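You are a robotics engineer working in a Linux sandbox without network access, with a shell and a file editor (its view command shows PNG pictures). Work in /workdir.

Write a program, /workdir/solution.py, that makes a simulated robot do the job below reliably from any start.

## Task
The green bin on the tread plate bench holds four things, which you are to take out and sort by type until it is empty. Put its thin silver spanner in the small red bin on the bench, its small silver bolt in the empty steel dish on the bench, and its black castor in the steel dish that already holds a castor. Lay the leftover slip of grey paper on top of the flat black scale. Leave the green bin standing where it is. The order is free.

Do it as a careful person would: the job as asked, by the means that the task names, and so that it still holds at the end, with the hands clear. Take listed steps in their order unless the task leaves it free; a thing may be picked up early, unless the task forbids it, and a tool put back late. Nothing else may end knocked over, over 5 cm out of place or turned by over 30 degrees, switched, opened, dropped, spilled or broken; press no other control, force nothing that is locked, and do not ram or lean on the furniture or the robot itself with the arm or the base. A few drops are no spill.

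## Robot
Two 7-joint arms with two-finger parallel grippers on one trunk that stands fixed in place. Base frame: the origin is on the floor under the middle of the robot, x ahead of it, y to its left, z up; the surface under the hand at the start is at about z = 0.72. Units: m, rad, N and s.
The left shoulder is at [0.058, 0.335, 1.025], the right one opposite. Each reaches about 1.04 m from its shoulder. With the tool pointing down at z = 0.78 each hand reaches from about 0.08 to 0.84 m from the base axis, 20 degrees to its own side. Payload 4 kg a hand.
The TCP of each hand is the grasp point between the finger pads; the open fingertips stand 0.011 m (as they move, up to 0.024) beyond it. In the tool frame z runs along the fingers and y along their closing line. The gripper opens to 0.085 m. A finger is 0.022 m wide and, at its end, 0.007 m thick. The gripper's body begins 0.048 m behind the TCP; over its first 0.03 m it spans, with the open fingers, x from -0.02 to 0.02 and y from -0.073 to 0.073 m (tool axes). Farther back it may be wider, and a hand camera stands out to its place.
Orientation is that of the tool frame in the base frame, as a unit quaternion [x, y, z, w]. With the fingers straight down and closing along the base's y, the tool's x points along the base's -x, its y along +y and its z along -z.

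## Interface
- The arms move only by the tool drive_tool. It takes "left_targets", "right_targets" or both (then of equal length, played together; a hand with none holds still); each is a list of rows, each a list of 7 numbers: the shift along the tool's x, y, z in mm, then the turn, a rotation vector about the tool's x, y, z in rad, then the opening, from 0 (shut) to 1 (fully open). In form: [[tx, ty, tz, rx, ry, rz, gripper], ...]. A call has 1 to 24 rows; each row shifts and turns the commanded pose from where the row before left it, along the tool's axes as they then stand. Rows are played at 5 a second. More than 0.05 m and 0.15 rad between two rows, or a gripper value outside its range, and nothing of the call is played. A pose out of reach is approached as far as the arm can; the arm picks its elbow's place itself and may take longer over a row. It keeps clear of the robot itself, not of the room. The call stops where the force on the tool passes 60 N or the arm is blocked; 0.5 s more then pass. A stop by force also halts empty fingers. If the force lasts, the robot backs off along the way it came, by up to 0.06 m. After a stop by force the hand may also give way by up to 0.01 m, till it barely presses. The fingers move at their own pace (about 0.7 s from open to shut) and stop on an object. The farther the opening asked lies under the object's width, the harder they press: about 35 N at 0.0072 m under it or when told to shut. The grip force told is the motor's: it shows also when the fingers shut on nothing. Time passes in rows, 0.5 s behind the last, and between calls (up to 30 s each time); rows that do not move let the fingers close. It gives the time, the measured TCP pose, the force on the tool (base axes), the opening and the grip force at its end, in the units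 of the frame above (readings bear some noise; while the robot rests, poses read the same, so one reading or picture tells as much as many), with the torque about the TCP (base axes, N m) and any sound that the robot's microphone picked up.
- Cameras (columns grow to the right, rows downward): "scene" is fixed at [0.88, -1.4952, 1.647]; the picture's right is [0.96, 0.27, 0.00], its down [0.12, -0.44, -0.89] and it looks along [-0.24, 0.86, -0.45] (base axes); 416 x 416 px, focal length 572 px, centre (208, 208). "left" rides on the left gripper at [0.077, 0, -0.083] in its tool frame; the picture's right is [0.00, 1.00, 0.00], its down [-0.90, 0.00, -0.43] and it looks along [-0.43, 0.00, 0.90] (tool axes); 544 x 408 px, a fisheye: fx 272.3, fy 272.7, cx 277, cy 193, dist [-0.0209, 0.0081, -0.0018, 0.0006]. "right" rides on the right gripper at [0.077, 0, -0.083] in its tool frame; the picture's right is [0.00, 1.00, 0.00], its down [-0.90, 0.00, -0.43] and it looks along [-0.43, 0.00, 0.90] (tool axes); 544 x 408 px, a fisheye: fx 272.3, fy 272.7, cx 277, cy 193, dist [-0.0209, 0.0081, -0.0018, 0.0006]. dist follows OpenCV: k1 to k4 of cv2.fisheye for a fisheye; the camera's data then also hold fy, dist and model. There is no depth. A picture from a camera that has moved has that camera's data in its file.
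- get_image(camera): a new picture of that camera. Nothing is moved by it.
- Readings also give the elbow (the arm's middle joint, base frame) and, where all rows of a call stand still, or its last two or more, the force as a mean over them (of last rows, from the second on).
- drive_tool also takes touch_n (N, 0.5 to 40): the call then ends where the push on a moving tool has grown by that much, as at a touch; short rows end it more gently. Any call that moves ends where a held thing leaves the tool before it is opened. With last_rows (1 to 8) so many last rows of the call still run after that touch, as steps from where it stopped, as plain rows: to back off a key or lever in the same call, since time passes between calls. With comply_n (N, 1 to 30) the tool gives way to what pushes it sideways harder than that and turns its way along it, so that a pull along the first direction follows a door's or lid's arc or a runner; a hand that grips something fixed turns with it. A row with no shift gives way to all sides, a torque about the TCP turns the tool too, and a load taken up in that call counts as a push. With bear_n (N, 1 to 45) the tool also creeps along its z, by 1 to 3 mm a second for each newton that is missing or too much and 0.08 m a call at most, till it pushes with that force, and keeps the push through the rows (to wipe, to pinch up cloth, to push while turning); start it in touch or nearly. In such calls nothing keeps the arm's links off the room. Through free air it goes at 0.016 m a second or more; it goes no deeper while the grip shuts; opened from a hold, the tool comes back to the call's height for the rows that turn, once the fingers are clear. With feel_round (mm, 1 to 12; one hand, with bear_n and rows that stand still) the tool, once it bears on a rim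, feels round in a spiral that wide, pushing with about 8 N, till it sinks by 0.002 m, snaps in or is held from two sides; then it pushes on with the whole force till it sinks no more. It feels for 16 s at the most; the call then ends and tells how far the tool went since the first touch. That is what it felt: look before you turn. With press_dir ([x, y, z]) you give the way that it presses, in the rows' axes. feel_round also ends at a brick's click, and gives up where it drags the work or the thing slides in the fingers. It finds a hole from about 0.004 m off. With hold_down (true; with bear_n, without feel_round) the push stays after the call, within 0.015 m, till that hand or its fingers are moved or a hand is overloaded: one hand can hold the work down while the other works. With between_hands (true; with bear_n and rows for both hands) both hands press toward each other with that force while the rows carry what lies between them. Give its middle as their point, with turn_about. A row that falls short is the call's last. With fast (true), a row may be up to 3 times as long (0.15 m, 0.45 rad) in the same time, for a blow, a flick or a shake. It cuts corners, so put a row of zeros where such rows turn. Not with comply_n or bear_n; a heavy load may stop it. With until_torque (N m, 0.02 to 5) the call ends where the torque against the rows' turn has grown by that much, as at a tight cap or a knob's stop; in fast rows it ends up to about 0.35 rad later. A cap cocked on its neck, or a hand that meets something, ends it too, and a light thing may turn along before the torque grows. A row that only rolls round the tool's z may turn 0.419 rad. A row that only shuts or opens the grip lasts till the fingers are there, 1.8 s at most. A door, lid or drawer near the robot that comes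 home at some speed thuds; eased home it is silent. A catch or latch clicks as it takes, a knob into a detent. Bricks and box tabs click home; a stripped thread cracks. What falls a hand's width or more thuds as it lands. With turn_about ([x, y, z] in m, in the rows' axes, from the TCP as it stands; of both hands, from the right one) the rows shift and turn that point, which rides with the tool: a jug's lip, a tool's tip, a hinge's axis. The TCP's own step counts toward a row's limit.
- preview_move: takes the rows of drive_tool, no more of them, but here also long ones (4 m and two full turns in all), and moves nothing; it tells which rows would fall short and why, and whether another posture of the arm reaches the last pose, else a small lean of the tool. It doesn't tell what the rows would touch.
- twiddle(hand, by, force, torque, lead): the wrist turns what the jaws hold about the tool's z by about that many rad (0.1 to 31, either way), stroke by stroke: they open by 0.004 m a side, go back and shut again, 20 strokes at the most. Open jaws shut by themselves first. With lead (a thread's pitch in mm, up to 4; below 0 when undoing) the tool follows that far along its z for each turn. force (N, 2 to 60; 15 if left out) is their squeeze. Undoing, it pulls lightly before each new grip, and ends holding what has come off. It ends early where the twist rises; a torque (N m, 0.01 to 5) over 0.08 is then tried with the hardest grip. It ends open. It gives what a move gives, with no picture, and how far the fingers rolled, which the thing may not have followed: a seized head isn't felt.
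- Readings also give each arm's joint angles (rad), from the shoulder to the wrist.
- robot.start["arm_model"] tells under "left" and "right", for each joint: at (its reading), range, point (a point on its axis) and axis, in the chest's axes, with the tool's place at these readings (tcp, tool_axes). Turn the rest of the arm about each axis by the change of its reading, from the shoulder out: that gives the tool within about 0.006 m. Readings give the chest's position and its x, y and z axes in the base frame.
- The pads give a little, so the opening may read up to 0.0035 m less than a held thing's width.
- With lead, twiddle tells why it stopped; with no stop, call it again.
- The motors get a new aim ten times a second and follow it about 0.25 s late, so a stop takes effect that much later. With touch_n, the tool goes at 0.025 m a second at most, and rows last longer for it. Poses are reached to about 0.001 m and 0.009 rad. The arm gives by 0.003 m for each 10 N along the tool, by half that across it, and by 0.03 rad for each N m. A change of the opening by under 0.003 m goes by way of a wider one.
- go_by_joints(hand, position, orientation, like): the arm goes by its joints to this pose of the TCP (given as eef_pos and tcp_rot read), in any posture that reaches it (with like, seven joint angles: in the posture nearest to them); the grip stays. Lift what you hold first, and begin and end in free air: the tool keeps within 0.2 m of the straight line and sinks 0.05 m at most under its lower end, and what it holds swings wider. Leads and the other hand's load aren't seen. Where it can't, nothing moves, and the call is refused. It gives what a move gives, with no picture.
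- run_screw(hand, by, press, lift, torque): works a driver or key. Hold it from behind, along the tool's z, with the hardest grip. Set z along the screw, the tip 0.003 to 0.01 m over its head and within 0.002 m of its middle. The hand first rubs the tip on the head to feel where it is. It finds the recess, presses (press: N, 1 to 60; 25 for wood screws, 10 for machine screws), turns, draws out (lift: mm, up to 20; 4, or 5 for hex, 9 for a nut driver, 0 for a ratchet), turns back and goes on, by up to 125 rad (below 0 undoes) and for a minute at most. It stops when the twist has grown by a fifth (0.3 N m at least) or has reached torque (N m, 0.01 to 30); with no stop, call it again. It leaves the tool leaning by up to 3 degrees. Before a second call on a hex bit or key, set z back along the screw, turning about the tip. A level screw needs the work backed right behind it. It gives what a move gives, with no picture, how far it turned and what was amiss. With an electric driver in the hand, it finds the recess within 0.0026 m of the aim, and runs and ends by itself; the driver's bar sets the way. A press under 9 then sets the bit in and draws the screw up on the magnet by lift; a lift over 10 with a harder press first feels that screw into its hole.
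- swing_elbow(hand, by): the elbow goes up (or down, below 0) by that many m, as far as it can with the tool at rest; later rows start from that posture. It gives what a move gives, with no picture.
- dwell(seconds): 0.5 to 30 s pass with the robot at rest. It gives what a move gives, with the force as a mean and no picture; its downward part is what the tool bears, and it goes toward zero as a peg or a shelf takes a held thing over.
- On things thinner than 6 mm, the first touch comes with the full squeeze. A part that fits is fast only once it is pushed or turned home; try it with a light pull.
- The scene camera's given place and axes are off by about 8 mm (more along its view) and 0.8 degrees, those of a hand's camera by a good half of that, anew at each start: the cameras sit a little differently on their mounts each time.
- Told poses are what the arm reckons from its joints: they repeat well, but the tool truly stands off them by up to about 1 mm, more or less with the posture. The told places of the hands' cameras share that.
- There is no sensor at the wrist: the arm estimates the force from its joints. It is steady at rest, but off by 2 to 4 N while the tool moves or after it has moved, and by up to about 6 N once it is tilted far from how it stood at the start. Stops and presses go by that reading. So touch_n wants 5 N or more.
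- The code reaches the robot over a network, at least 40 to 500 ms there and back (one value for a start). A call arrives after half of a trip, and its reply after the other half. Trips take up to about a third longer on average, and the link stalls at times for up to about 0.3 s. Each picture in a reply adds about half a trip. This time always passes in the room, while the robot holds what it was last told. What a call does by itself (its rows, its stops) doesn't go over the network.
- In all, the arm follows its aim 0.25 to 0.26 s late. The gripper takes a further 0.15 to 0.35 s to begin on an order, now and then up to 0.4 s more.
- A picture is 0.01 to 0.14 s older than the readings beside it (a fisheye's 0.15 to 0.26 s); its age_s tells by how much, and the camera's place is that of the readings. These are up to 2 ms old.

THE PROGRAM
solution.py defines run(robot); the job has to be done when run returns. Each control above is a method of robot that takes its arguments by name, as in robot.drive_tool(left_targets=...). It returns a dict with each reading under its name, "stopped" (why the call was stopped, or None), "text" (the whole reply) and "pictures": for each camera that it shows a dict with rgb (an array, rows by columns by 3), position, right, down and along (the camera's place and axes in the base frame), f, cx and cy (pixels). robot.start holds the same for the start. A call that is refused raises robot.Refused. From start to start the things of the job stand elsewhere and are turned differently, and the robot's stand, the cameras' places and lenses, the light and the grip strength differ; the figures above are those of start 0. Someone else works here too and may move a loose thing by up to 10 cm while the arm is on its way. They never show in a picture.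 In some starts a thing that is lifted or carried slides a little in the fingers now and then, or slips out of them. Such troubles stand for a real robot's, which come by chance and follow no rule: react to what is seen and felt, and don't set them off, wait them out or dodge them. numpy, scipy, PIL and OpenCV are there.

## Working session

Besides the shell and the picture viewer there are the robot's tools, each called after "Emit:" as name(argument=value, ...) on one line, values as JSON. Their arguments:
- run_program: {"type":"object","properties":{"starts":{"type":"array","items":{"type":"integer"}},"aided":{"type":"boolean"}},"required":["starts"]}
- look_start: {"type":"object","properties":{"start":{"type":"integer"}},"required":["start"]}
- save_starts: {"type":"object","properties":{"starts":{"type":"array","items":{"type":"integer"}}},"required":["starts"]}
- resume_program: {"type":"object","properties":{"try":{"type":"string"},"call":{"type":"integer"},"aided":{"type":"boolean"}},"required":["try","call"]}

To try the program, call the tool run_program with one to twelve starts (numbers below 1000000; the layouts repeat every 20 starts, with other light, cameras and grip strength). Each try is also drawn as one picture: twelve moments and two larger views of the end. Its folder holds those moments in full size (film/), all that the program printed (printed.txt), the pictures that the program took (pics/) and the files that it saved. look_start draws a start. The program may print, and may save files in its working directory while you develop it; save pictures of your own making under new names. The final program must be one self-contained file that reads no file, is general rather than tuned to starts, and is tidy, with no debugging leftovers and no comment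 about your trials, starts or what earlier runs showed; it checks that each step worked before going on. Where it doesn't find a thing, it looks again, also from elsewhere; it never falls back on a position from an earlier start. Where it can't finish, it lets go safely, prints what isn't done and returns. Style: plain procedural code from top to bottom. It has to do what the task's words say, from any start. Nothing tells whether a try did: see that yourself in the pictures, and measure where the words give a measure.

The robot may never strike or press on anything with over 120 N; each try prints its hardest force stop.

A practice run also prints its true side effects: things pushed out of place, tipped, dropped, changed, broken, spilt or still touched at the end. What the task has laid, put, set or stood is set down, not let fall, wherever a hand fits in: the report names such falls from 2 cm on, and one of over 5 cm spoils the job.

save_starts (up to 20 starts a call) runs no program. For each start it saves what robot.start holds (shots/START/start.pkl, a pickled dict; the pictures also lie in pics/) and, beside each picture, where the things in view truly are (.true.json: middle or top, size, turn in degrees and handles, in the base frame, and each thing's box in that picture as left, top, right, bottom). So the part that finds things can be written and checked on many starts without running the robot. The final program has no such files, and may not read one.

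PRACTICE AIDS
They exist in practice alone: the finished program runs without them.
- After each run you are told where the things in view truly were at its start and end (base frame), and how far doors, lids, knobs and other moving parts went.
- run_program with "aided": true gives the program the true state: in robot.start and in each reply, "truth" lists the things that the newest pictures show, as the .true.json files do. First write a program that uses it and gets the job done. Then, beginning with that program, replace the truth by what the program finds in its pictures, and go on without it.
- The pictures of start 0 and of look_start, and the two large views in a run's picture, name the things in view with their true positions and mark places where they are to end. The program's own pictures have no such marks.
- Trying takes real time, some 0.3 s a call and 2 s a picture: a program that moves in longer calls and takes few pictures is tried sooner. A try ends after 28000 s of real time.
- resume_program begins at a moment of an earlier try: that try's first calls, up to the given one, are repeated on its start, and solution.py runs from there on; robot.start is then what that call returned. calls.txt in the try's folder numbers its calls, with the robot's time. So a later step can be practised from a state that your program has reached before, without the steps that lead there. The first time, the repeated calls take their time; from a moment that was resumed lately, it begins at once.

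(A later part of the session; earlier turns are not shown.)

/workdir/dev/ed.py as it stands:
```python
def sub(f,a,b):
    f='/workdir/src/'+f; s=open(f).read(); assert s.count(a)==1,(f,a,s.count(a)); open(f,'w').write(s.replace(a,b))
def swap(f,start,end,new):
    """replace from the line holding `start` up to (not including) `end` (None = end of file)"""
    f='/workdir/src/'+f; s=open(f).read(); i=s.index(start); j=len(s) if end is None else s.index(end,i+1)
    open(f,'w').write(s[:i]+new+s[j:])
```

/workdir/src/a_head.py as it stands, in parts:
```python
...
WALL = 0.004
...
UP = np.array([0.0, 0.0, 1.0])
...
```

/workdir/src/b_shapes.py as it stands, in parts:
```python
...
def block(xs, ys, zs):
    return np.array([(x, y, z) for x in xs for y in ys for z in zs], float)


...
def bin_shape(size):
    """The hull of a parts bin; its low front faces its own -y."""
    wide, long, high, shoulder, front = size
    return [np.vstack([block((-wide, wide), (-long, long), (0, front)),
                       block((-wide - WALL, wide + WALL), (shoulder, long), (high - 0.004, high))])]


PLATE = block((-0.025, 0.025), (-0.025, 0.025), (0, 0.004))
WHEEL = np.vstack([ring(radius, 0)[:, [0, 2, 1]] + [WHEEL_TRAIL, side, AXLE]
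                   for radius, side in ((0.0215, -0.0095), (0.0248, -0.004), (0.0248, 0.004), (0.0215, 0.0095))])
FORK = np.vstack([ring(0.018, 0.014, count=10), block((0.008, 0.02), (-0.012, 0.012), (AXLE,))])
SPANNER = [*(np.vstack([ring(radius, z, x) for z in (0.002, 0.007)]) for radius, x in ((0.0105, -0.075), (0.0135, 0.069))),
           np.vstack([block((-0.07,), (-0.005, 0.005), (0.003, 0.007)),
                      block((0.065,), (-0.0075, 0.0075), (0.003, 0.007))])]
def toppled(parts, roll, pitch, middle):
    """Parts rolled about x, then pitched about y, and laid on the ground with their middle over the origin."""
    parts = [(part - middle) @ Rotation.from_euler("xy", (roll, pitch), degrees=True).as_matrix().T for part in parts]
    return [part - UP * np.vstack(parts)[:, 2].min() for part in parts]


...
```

```bash
cd /workdir && cat src/g_grasp.py src/h_job.py src/z_debug.py
```

```text
# ---------------------------------------------------------------- picking and placing

def obstacles(near, without=None):
    """Points on the walls and the other castor around a place."""
    points = np.vstack([placed(SOLIDS[name], WORLD[name]) for name in SOLIDS if name in WORLD and name != without])
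    return points[np.linalg.norm(points[:, :2] - near[:2], axis=1) < 0.2]


def clearance(points, position, axes, width):
    local, boxes = ((points - position) @ axes)[:, None], gripper_boxes(width)
    outside = np.maximum(boxes[:, :3] - local, local - boxes[:, 3:]).max(2)
    return outside.min(initial=1.0)


def grips(shape):
    """Ways to take a thing: the fingertips' spot in its own frame, the tool's turn, the width, a cost."""
    if shape == "castor":
        return [((WHEEL_TRAIL, 0, AXLE - 0.014), 0, 0.036, 0),
                ((WHEEL_TRAIL, 0, AXLE - 0.008), np.pi / 2, 0.052, 0.006)]
    if shape == "fallen castor":
        return [((x, 0, 0), 0, 0.062, abs(x) / 20) for x in (0, 0.01, -0.01)]
    if shape == "spanner":
        return [((x, 0, 0), 0, 0.015, abs(x) / 15) for x in (0.004, 0.018, -0.012, 0.032, -0.028)]
    if shape == "bolt":
        return [((0, 0, 0), 0, 0.012, 0), ((0, 0, 0), np.pi / 2, 0.022, 0.003),
                ((0, 0, 0), 0.6, 0.02, 0.002), ((0, 0, 0), -0.6, 0.02, 0.002)]
    return [((x, y, 0), np.pi / 2, 0, abs(y) / 10) for x in (-0.03, 0.03) for y in (0, -0.016, 0.016)]


def plan_grasp(hand, shape, pose, failed=(), without=None):
    """The grasp that keeps the hand clearest of the walls at the least cost; a failed one costs more.

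    Near a wall the tool leans about its closing line. It can also open wide and stand to one side
    of a flat thing, which the fingers then sweep along, or tilt sideways over a castor.
    """
    points, options = obstacles(pose, without), []
    tilts = (0, -0.06, 0.06, -0.12, 0.12, -0.2, 0.2) if shape == "castor" else (0,)
    sides = (0, -0.01, 0.01, -0.02, 0.02, -0.029, 0.029) if shape in ("spanner", "bolt") else (0,)
    leans = (0, -0.17, 0.17, -0.35, 0.35, -0.52, 0.52)
    for (spot, yaw, width, cost), flip, lean, tilt, side in product(grips(shape), (0, np.pi), leans, tilts, sides):
        square = pose_axes(pose) @ tool_axes(yaw + flip) @ turn((0, lean, 0))
        axes = square @ turn((tilt, 0, 0))
        opening = min(width + 2 * abs(side) + 0.018, WIDE_OPEN)
        corner = 0 if shape == "castor" else np.clip(lean / 0.17, -1, 1) * -0.008
        pad = np.array([corner, 0, fingertip(width)])
        position = placed(spot, pose) + side * axes[:, 1] - axes @ pad
        roll = abs(wrist_roll(hand, position, axes))
        if roll < WRIST_RANGE and in_reach(hand, position, axes) and opening - width - 2 * abs(side) > 0.01:
            cost += 0.008 * abs(lean) + 0.015 * abs(tilt) + 0.04 * abs(side) + 0.0002 * roll
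            cost += 0.001 * sum(np.linalg.norm(old["position"] - position) < 0.005
                                and np.vdot(old["axes"], axes) > 2.98 for old in failed)
            options.append((cost, {
                "shape": shape, "pose": pose, "position": position, "axes": axes, "width": width,
                "opening": opening, "side": side, "turn": square.T @ pose_axes(pose),
                "shift": pad - square.T @ pose_axes(pose) @ spot}))
    best, best_score = None, -np.inf
    for cost, grasp in sorted(options, key=lambda option: option[0]):
        if 0.009 - cost <= best_score:
            break
        sink = grasp["axes"][:, 2] * (fingertip(grasp["width"]) - fingertip(grasp["opening"]))
        room = clearance(points, grasp["position"] + sink, grasp["axes"], grasp["opening"])
        if room > 0.002 and min(room, 0.009) - cost > best_score:
            best, best_score = grasp, min(room, 0.009) - cost
    return best


def touch_down(hand, depth):
    """Lower the hand gently by up to a depth; returns whether it met something."""
    position, axes = tool_pose(hand)
    move(hand, position - UP * depth, axes, step=0.004, touch=5)
    return bool(STATE["reading"]["stopped"])


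def sweep(hand, width):
    """Narrow the fingers while their tips skim the floor, drawing the hand back as they lengthen."""
    rows = [row(hand, (0, 0, -0.001))]
    for narrower in np.linspace(OPENING[hand], width, 12)[1:]:
        longer = fingertip(narrower) - fingertip(OPENING[hand])
        OPENING[hand] = narrower
        rows.append(row(hand, (0, 0, -longer)))
    drive(hand, rows)


def check_in_place(hand, grasp):
    """With the fingers round a thing in the green bin, see that it is still where it was found."""
    shape, expected = grasp["shape"], grasp["pose"]
    if shape in ("bolt", "fallen castor") or not holds("green bin", expected):
        return
    view = within_green_bin(look(hand))
    guesses = [np.array([*placed((x, 0, 0), expected), *expected[3:]]) for x in (0, -0.02, 0.02, -0.04, 0.04)]
    pose, quality = fit_shape(shape, [view], [bin_evidence(shape, view)], guesses)
    if quality < 0.3 or np.linalg.norm(pose[:2] - expected[:2]) > 0.008:
        raise RuntimeError("it is no longer where it was seen")


def shut(hand, grasp):
    """Shut the fingers and see by their gap that they have the thing."""
    set_opening(hand, 0)
    low, high = {"paper": (0.0006, 0.003), "bolt": (0.0045, 0.024), "spanner": (0.0105, 0.018),
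                 "castor": (grasp["width"] - 0.014, grasp["width"] + 0.006)}.get(grasp["shape"], (0.012, 0.08))
    if not low < finger_gap(hand) < high:
        raise RuntimeError("the fingers did not close on it as they should")
    HELD[hand] = {**grasp, "empty": min(low, 0.002)}


def take(hand, grasp, check=True):
    """Bring the fingers down round a thing and shut them on it."""
    shape, position, axes = grasp["shape"], grasp["position"], grasp["axes"]
    rise(hand)
    OPENING[hand] = grasp["opening"]
    move(hand, (*position[:2], max(CLEAR_HEIGHT, position[2] + 0.1)), axes)
    if move(hand, position + UP * (shape != "castor") * 0.006, axes, step=0.02, touch=9) > 0.006:
        raise RuntimeError("the hand met something on its way down")
    sink = fingertip(grasp["width"]) - fingertip(grasp["opening"])
    on_floor = shape != "castor" and touch_down(hand, 0.016 + sink)
    if check:
        check_in_place(hand, grasp)
    if on_floor and sink > 0.002:
        sweep(hand, grasp["width"] + 0.006)
        touch_down(hand, 0.006)
    if on_floor:
        drive(hand, [row(hand)] * 2, bear_n=7)
        set_opening(hand, 0, rows=4, bear_n=7)
    shut(hand, grasp)


def nudge(hand, shape, pose):
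    """Draw a thing away from the walls that keep the hand off it, under the shut fingertips."""
    points, options = obstacles(pose), []
    ways = [0.04 * direction(angle) for angle in np.arange(16) * np.pi / 8]
    way = max(ways, key=lambda way: np.linalg.norm((points - pose[:3] - way)[:, :2], axis=1).min(initial=1.0))
    spots = {"spanner": [(0, 0, 0.007), (0.058, 0.005, 0.008), (0.058, -0.005, 0.008), (-0.072, 0, 0.008)],
             "castor": [(WHEEL_TRAIL, 0, AXLE + 0.025)], "fallen castor": [(0.008, 0, 0.03)]}.get(shape, [(0, 0, 0.006)])
    for spot, yaw, lean in product(spots, np.arange(16) * np.pi / 8, (0, -0.2, 0.2, -0.35, 0.35, -0.5, 0.5)):
        axes = tool_axes(yaw) @ turn((0, lean, 0))
        position = placed(spot, pose) - axes @ [-0.009 * np.sign(lean), 0, fingertip(0)]
        if abs(wrist_roll(hand, position, axes)) < WRIST_RANGE and in_reach(hand, position, axes):
            room = min(clearance(points, position + share * way, axes, 0) for share in (0, 1))
            options.append((min(room, 0.005) - 0.004 * abs(lean) - 0.02 * abs(spot[0]), room, position, axes))
    _, room, position, axes = max(options, key=lambda option: option[0], default=(0, -1, None, None))
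    if room < -0.002:
        raise RuntimeError("there is no room for the hand")
    rise(hand)
    OPENING[hand] = 0
    move(hand, (*position[:2], max(CLEAR_HEIGHT, position[2] + 0.1)), axes)
    move(hand, position + UP * 0.008, axes, step=0.02, touch=9)
    touch_down(hand, 0.016)
    rows = [row(hand)] * 2 + rows_to(hand, tool_pose(hand)[0] + way, axes, 0.004)
    drive(hand, rows, bear_n=7, press_dir=(-axes[2]).tolist())
    rise(hand)


def carry_height(grasp):
    """The TCP height at which a held thing passes over the green bin's walls."""
    lowest = np.vstack(parts_at(grasp["shape"], grasp["pose"]))[:, 2].min()
    hang = grasp["position"][2] - lowest + {"paper": 0.06, "castor": 0.015}.get(grasp["shape"], 0)
    return max(CLEAR_HEIGHT, BENCH + BIN_SIZE["green bin"][2] + 0.025 + hang)


def plan_set_down(hand, grasp, goals, without=None):
    """The hand's pose that puts the held thing at the handiest of some (place, yaw) goals."""
    options = []
    for place, yaw in goals:
        axes = turn(UP * yaw) @ grasp["turn"].T
        for _ in range(3):
            axes = reaching(hand, place - axes @ grasp["shift"], axes)
        position = place - axes @ grasp["shift"]
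        room = clearance(obstacles(place, without), position, axes, finger_gap(hand) + 0.01)
        roll = abs(wrist_roll(hand, position, axes))
        swing = abs(wrist_roll(hand, position, axes) - wrist_roll(hand, *tool_pose(hand)))
        cost = 0.02 * np.linalg.norm(yaw_and_lean(axes)[1]) + 0.0005 * swing + (roll > WRIST_RANGE)
        options.append((np.clip(room, 0, 0.008) - cost, position, axes))
    return max(options, key=lambda option: option[0])[1:]


def let_go(hand, by, rows=1):
    """Open the fingers by so much and lift the hand away."""
    HELD.pop(hand, None)
    OPENING[hand] = finger_gap(hand)
    set_opening(hand, min(finger_gap(hand) + by, WIDE_OPEN), rows)
    rise(hand, tool_pose(hand)[0][2] + 0.04, step=0.015)
    rise(hand)


def set_down(hand, grasp, position, axes):
    """Lower a held thing from above its place till it touches, and release it there."""
    shape = grasp["shape"]
    if tool_pose(hand)[0][2] > position[2] + 0.11:
        move(hand, position + UP * 0.1, axes, step=0.025)
    goal = position + UP * (0.003 if shape == "paper" else -0.008)
    for _ in range(2):
        left = move(hand, goal, axes, step=0.005, touch=5)
        if left < 0.015:
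            break
    if left > 0.035:
        raise RuntimeError("it met something above its place")
    if shape == "spanner" and left > 0.012:
        move(hand, tool_pose(hand)[0] + UP * 0.003, axes)
    let_go(hand, *{"paper": (0.032, 4), "spanner": (0.006,), "bolt": (0.014,)}.get(shape, (0.011,)))


def wind_up(hand):
    """After a failed step, leave the hand empty and above everything; a load goes back where it was."""
    try:
        if hand in HELD:
            grasp = HELD[hand]
            travel(hand, (*grasp["position"][:2], carry_height(grasp)), grasp["axes"], step=0.025)
            set_down(hand, grasp, grasp["position"], grasp["axes"])
    except RuntimeError:
        touch_down(hand, tool_pose(hand)[0][2] - BENCH - 0.01) if hand in HELD else None
    let_go(hand, 0.012)


# ---------------------------------------------------------------- the job

def hand_for(name):
    return "left" if WORLD[TARGET[name]][1] > 0 else "right"


def plate_directions(castor):
    return [castor[3] + castor[5] + k * np.pi / 2 for k in range(4)]


def room_direction(hand):
    """The way that the other castor is to give: square to its plate, along its axle, away from the robot."""
    other = WORLD["other castor"]
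    return direction(max(plate_directions(other), key=lambda angle: (
        abs(np.sin(angle - other[3])) + 0.2 * np.cos(angle - bearing(hand, other)))))


def make_room(hand):
    """Slide the other castor to one side of its dish, so that a second one can stand beside it."""
    for attempt in range(4):
        try:
            views = look_around(hand, WORLD["castor dish"], BENCH + 0.2)
            refind("castor dish", views)
            other = WORLD["other castor"] = find_other_castor(views)
            away, middle = room_direction(hand), np.array([*WORLD["castor dish"][:2], other[2]])
            grasp = plan_grasp(hand, "castor", other, without="other castor")
            if (other[:3] - middle) @ away > CASTOR_OFFSET - 0.009 or attempt == 3 or grasp is None:
                return
            take(hand, grasp)
            position, axes = plan_set_down(hand, grasp, [(middle + CASTOR_OFFSET * away, other[3])], "other castor")
            rise(hand, tool_pose(hand)[0][2] + 0.008)
            move(hand, position + UP * 0.008, axes, step=0.01)
            set_down(hand, grasp, position, axes)
        except RuntimeError as trouble:
            print(f"making room in the dish: {trouble}")
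            if hand in HELD:
                touch_down(hand, 0.02)
            let_go(hand, 0.012)


def goals_for(hand, name, grasp):
    """The places and yaws at which a thing may be set down on its target."""
    target = WORLD[TARGET[name]]
    place = np.array([*target[:2], floor_of(TARGET[name])])
    if name == "castor" and "other castor" in WORLD:
        away, swivel = room_direction(hand), grasp["pose"][5]
        limit = 0.5 if grasp["shape"] == "castor" else 0.0
        yaws = [yaw - swivel for yaw in plate_directions(WORLD["other castor"])]
        return [(place - CASTOR_OFFSET * away, yaw) for yaw in yaws
                if -0.5 - 2 * limit < direction(yaw) @ away < 0.5]
    if name == "castor":
        place -= CASTOR_OFFSET * direction(bearing(hand, place))
    if name == "paper":
        place += 0.015 * direction(target[3] + np.pi / 2)
    count = 2 if name in ("paper", "spanner") else 8
    return [(place, target[3] + np.pi / 2 + 2 * np.pi * k / count) for k in range(count)]


def deliver(hand, name, grasp):
    """Lift the held thing, see once more where its target stands, and set the thing down there."""
    height, target = carry_height(grasp), TARGET[name]
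    if name == "paper":
        # The pinched fold takes up part of the sheet, and the rest droops toward the fingers.
        grasp["shift"][1] *= 0.45
    rise(hand, height, step=0.02)
    position, axes = plan_set_down(hand, grasp, goals_for(hand, name, grasp))
    for aside, higher in ((0.055, 0), (0.02, 0.06)):
        move(hand, (*(WORLD[target][:2] - aside * axes[:2, 0]), height + higher), axes, step=0.03)
        if refind(target, [look(hand)]):
            break
    position, axes = plan_set_down(hand, grasp, goals_for(hand, name, grasp))
    move(hand, (*position[:2], height), axes, step=0.03)
    set_down(hand, grasp, position, axes)


def has_arrived(name, pose):
    target = TARGET[name]
    return holds(target, pose, 0.04 if name == "paper" else 0.01) and pose[2] < floor_of(target) + 0.025


def take_references(hand, target):
    """Pictures of a target and of the way to it; they show later where a thing has come to lie."""
    start, end, references = WORLD["green bin"][:2], WORLD[target][:2], []
    count = round(np.linalg.norm(end - start) / 0.17)
    for spot in np.linspace(end, start, max(count, 1), endpoint=False):
        z = BENCH + (0.26 if references else 0.22)
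        references.append((spot, z, look_around(hand, spot, z)))
    refind(target, references[0][2])
    return references


def sort_out(name):
    """Take one thing from the green bin to where it belongs; returns whether it got there."""
    hand = hand_for(name)
    if name == "castor":
        make_room(hand)
    references = take_references(hand, TARGET[name])
    delivered, lifted, failed = False, False, []
    for attempt in range(ATTEMPTS):
        try:
            found = find_thing(hand, name, references if lifted else [], attempt)
            if found is None and not delivered:
                raise RuntimeError("it is not seen")
            if found is None or has_arrived(name, found[1]):
                return True
            delivered = False
            grasp = plan_grasp(hand, *found, failed)
            if grasp is None:
                nudge(hand, *found)
                continue
            stayed = any(np.linalg.norm(old["pose"][:2] - found[1][:2]) < 0.005 for old in failed)
            failed.append(grasp)
            take(hand, grasp, check=not stayed)
            lifted, failed = True, []
            deliver(hand, name, grasp)
            delivered = True
        except RuntimeError as trouble:
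            print(f"{name}: {trouble}")
            wind_up(hand)
    return delivered


def run(robot):
    STATE.update(robot=robot, reading=robot.start)
    for hand in SIDE:
        MOUNT[hand], OPENING[hand] = np.zeros(6), WIDE_OPEN
        park(hand)
    survey()
    undone = []
    for name, target in TARGET.items():
        if not ("green bin" in WORLD and target in WORLD and sort_out(name)):
            undone.append(name)
        if target in WORLD:
            park(hand_for(name))
    print("not done: " + ", ".join(undone) if undone else "all four things are sorted")


# DEBUG (not part of the final program)
import pickle, time, traceback
_META = []
def _log(*a):
    with open('log.txt', 'a') as f: print('%6.1f' % STATE['reading']['clock'], *a, file=f)
def _fmt(v):
    if isinstance(v, np.ndarray): return np.array2string(v, precision=4, suppress_small=True, max_line_width=200) if v.size < 8 else '<arr>'
    if isinstance(v, dict): return '{' + ' '.join(f'{k}={_fmt(v[k])}' for k in ('position', 'opening', 'side', 'width') if k in v) + (' yaw/lean=' + _fmt(np.degrees(np.hstack(yaw_and_lean(v['axes'])))[:3].round()) if 'opening' in v else '') + '}' if 'rgb' not in v else '<view>'
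    if isinstance(v, list) and v and (isinstance(v[0], dict) or getattr(v[0], 'size', 0) > 8): return '<%s>' % ','.join(str(x.get('n', '?')) if isinstance(x, dict) else 'e' for x in v)
    if isinstance(v, (list, tuple)): return '(' + ', '.join(_fmt(x) for x in v[:3]) + ')'
    if isinstance(v, (float, np.floating)): return '%.4g' % v
    return str(v)
def _trace(name, after=None):
    f = globals()[name]
    def g(*a, **k):
        try: r = f(*a, **k)
        except Exception as e:
            _log(name, 'RAISED', repr(e), after(*a) if after else ''); raise
        _log(name, *[_fmt(x) for x in a][:2], '->', _fmt(r), after(*a) if after else ''); return r
    globals()[name] = g
def _hand(hand, *a): return 'tcp %s gap %.4f' % (_fmt(tool_pose(hand)[0]), finger_gap(hand))
for _n in ('find_fixture', 'locate', 'find_other_castor', 'sort_out'): _trace(_n)
_trace('calibrate', lambda h, *a: _fmt(MOUNT[h] * 1000))
_plan = plan_grasp
def plan_grasp(*a, **k):
    r = _plan(*a, **k); _log('plan_grasp', a[1], _fmt(r)); return r
for _n in ('take', 'touch_down', 'let_go', 'deliver'): _trace(_n, _hand)
_fs = fit_shape
def fit_shape(name, views, *a, **k):
    r = _fs(name, views, *a, **k); _log('    fit', name, _fmt(views), _fmt(r)); return r
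_drive = drive
def drive(hand, rows, **k):
    try: return _drive(hand, rows, **k)
    finally:
        t = STATE['reading']['text']; s = STATE['reading']['stopped'] or ''
        if s and 'as much as was asked' not in s or 'heard' in t: _log('EVENT', s[:140], [l for l in t.split('\n') if l.startswith('heard')], _hand(hand))
def look(hand):
    import inspect
    r = STATE['robot'].get_image(camera=hand)
    v = make_view(hand, r['pictures'][hand], *tool_pose(hand), finger_gap(hand)); v['n'] = len(_META)
    _META.append(dict(tag='/'.join(f.function for f in inspect.stack()[1:6] if f.function not in ('g', '<listcomp>')), hand=hand, pos=STATE['reading'][hand + '_eef_pos'], rot=STATE['reading'][hand + '_tcp_rot'],
                      gap=finger_gap(hand), mount={h: m.copy() for h, m in MOUNT.items()}, world={k: p.copy() for k, p in WORLD.items()}, truth=r.get('truth'), clock=STATE['reading']['clock']))
    pickle.dump(_META, open('meta.pkl', 'wb')); return v
def _truth(name):
    key = {'castor': 'bare castor', 'paper': 'paper scrap', 'spanner': 'spanner', 'bolt': 'castor bolt'}[name]
    for m in _META[:-4:-1]:
        for t in m['truth'] or []:
            if t['name'] == key: return 'TRUE %s yaw %s tilt %s' % (t.get('centre'), t.get('yaw'), t.get('tilt'))
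    return 'TRUE ?'
_trace('find_thing', lambda h, n, *a: _truth(n)); _trace('nudge', _hand)
_DROPS = {}
_deliver = deliver
def deliver(hand, name, grasp):
    if _DROPS.get(name, 0) <= 0: return _deliver(hand, name, grasp)
    _DROPS[name] -= 1
    rng = np.random.default_rng(int(STATE['reading']['clock'] * 1000))
    height = carry_height(grasp); rise(hand, height, step=0.02)
    first = STATE.setdefault('first ' + name, tool_pose(hand))
    move(hand, *first)
    position, axes = plan_set_down(hand, grasp, goals_for(hand, name, grasp))
    goal = np.array([*(WORLD[TARGET[name]][:2] - 0.055 * axes[:2, 0]), height])
    rows = rows_to(hand, goal, reaching(hand, goal, axes), 0.03)[:24]
    k = rng.integers(0, len(rows) - 1); rows = rows[:k + 3]
    OPENING[hand] = min(finger_gap(hand) + 0.015, WIDE_OPEN)
    for r in rows[k:]: r[6] = OPENING[hand] / WIDE_OPEN
    del HELD[hand]; drive(hand, rows); _log('DROPPED', name, _hand(hand))
    raise RuntimeError('test drop')
def print(*a, _p=print, **k):
    if 'file' in k: _p(*a, **k)
    elif _DROPS: _log('PRINT', *a)
    else: _p(*a)
_run = run
def run(robot):
    try: _run(robot)
    except Exception:
        _log(traceback.format_exc()); raise
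```

```bash
cd /workdir && cat dev/ed.py dev/build.sh dev/brief.sh && cp -r src src_v2 && cat > dev/edit1.py <<'EOF'
import sys; sys.path.insert(0, 'dev')
from ed import sub, swap

# shapes: true bin silhouette, stems of fallen castors along x
swap('b_shapes', 'def bin_shape(size):', 'PLATE = ', '''def bin_shape(size):
    """A parts bin: the box up to its low front, which faces its own -y, the back and the sides."""
    wide, long, high, shoulder, front = size
    sides = [np.vstack([block((x,), (-long, long), (0, front)), block((x - WALL, x + WALL), (shoulder, long), (high,))])
             for x in (-wide, wide)]
    return [block((-wide, wide), (-long, long), (0, front)), block((-wide, wide), (long,), (0, high)), *sides]


''')
swap('b_shapes', 'def toppled(', 'SHAPES = {', '''def toppled(parts, degrees, middle):
    """Parts turned about x, y and z, and laid on the ground with their middle over the origin."""
    parts = [Rotation.from_euler("xyz", degrees, degrees=True).apply(part - middle) for part in parts]
    return [part - UP * np.vstack(parts)[:, 2].min() for part in parts]


''')
swap('b_shapes', '    "castor on its nose"', '    "bolt"', '''    "castor on its nose": toppled([PLATE, FORK, WHEEL], (0, 69, 0), (0.008, 0, 0.03)),
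    "castor on its heel": toppled([PLATE, FORK, WHEEL], (0, -109, 0), (0.008, 0, 0.03)),
    "castor on its left": toppled([PLATE, FORK, WHEEL], (-103, 0, 90), (0.008, 0, 0.03)),
    "castor on its right": toppled([PLATE, FORK, WHEEL], (103, 0, 90), (0.008, 0, 0.03)),
    "spanner": SPANNER,
    "spanner on its edge": toppled(SPANNER, (90, 0, 0), (0, 0, 0.0045)),
''')
sub('c_camera', '''    """The hand as boxes in the tool frame: rows of low x, y, z and high x, y, z."""''',
    '''    """The hand as boxes in the tool frame (low x, y, z, high x, y, z); the last is the gap between the fingers."""''')
sub('c_camera', '''        [-0.050, -0.050, -0.300, 0.092, 0.050, -0.150]])''', '''        [-0.050, -0.050, -0.300, 0.092, 0.050, -0.150],
        [-0.011, -inner, tip - 0.065, 0.011, inner, tip]])''')
EOF
python dev/edit1.py && grep -n "def sub" -A12 dev/ed.py | head -30; sed -n 30,70p src/b_shapes.py
```

```text
def sub(f,a,b):
    f='/workdir/src/'+f; s=open(f).read(); assert s.count(a)==1,(f,a,s.count(a)); open(f,'w').write(s.replace(a,b))
def swap(f,start,end,new):
    """replace from the line holding `start` up to (not including) `end` (None = end of file)"""
    f='/workdir/src/'+f; s=open(f).read(); i=s.index(start); j=len(s) if end is None else s.index(end,i+1)
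    open(f,'w').write(s[:i]+new+s[j:])
#!/bin/bash
# usage: build.sh ['extra python line']
cd /workdir; cat src/*.py > solution.py; echo "$1" >> solution.py; python -c "import solution"
#!/bin/bash
# brief.sh run from to : compact log
grep -v '    fit\|find_fixture\|let_go\|touch_down\|PRINT\|calibrate' $1/log.txt | awk -v a=${2:-0} -v b=${3:-99999} '$1>=a && $1<=b' | sed -E 's/\{position.*\} ->/->/; s/ +/ /g; s/RuntimeError//; s/(\.[0-9]{3})[0-9]+/\1/g; s/(left|right) //; s/ 0\. 0\. \]/]/; s/position=//; s/opening=/o/; s/ width=[0-9.]+//; s/yaw\/lean=//' | cut -c1-170


def ring(radius, z, x=0.0, y=0.0, count=16):
    return np.array([[x, y, z] + radius * direction(a) for a in np.arange(count) * 2 * np.pi / count])


def bin_shape(size):
    """The hull of a parts bin; its low front faces its own -y."""
    wide, long, high, shoulder, front = size
    return [np.vstack([block((-wide, wide), (-long, long), (0, front)),
                       block((-wide - WALL, wide + WALL), (shoulder, long), (high - 0.004, high))])]


PLATE = block((-0.025, 0.025), (-0.025, 0.025), (0, 0.004))
WHEEL = np.vstack([ring(radius, 0)[:, [0, 2, 1]] + [WHEEL_TRAIL, side, AXLE]
                   for radius, side in ((0.0215, -0.0095), (0.0248, -0.004), (0.0248, 0.004), (0.0215, 0.0095))])
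FORK = np.vstack([ring(0.018, 0.014, count=10), block((0.008, 0.02), (-0.012, 0.012), (AXLE,))])
SPANNER = [*(np.vstack([ring(radius, z, x) for z in (0.002, 0.007)]) for radius, x in ((0.0105, -0.075), (0.0135, 0.069))),
           np.vstack([block((-0.07,), (-0.005, 0.005), (0.003, 0.007)),
                      block((0.065,), (-0.0075, 0.0075), (0.003, 0.007))])]


def toppled(parts, roll, pitch, middle):
    """Parts rolled about x, then pitched about y, and laid on the ground with their middle over the origin."""
    parts = [(part - middle) @ Rotation.from_euler("xy", (roll, pitch), degrees=True).as_matrix().T for part in parts]
    return [part - UP * np.vstack(parts)[:, 2].min() for part in parts]


SHAPES = {
    "green bin": bin_shape(BIN_SIZE["green bin"]),
    "red bin": bin_shape(BIN_SIZE["red bin"]),
    "castor": [PLATE, FORK, WHEEL],
    "castor on its nose": toppled([PLATE, FORK, WHEEL], 0, 69, (0.008, 0, 0.03)),
    "castor on its heel": toppled([PLATE, FORK, WHEEL], 0, -109, (0.008, 0, 0.03)),
    "castor on its left": toppled([PLATE, FORK, WHEEL], -103, 0, (0.008, 0, 0.03)),
    "castor on its right": toppled([PLATE, FORK, WHEEL], 103, 0, (0.008, 0, 0.03)),
    "spanner": SPANNER,
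    "spanner on its edge": toppled(SPANNER, 90, 0, (0, 0, 0.0045)),
    "bolt": [block((-0.008, 0.008), (-0.003, 0.003), (0.003, 0.006))],
    "paper": [block((-0.06, 0.06), (-0.0375, 0.0375), (0.0005,))],
}Traceback (most recent call last):
  File "/workdir/dev/edit1.py", line 5, in <module>
    swap('b_shapes', 'def bin_shape(size):', 'PLATE = ', '''def bin_shape(size):
    ~~~~^^^^^^^^^^^^^^^^^^^^^^^^^^^^^^^^^^^^^^^^^^^^^^^^^^^^^^^^^^^^^^^^^^^^^^^^
        """A parts bin: the box up to its low front, which faces its own -y, the back and the sides."""
        ^^^^^^^^^^^^^^^^^^^^^^^^^^^^^^^^^^^^^^^^^^^^^^^^^^^^^^^^^^^^^^^^^^^^^^^^^^^^^^^^^^^^^^^^^^^^^^^
    ...<5 lines>...
    
    
    ''')
    ^^^^
  File "/workdir/dev/ed.py", line 5, in swap
    f='/workdir/src/'+f; s=open(f).read(); i=s.index(start); j=len(s) if end is None else s.index(end,i+1)
                           ~~~~^^^
FileNotFoundError: [Errno 2] No such file or directory: '/workdir/src/b_shapes'
```

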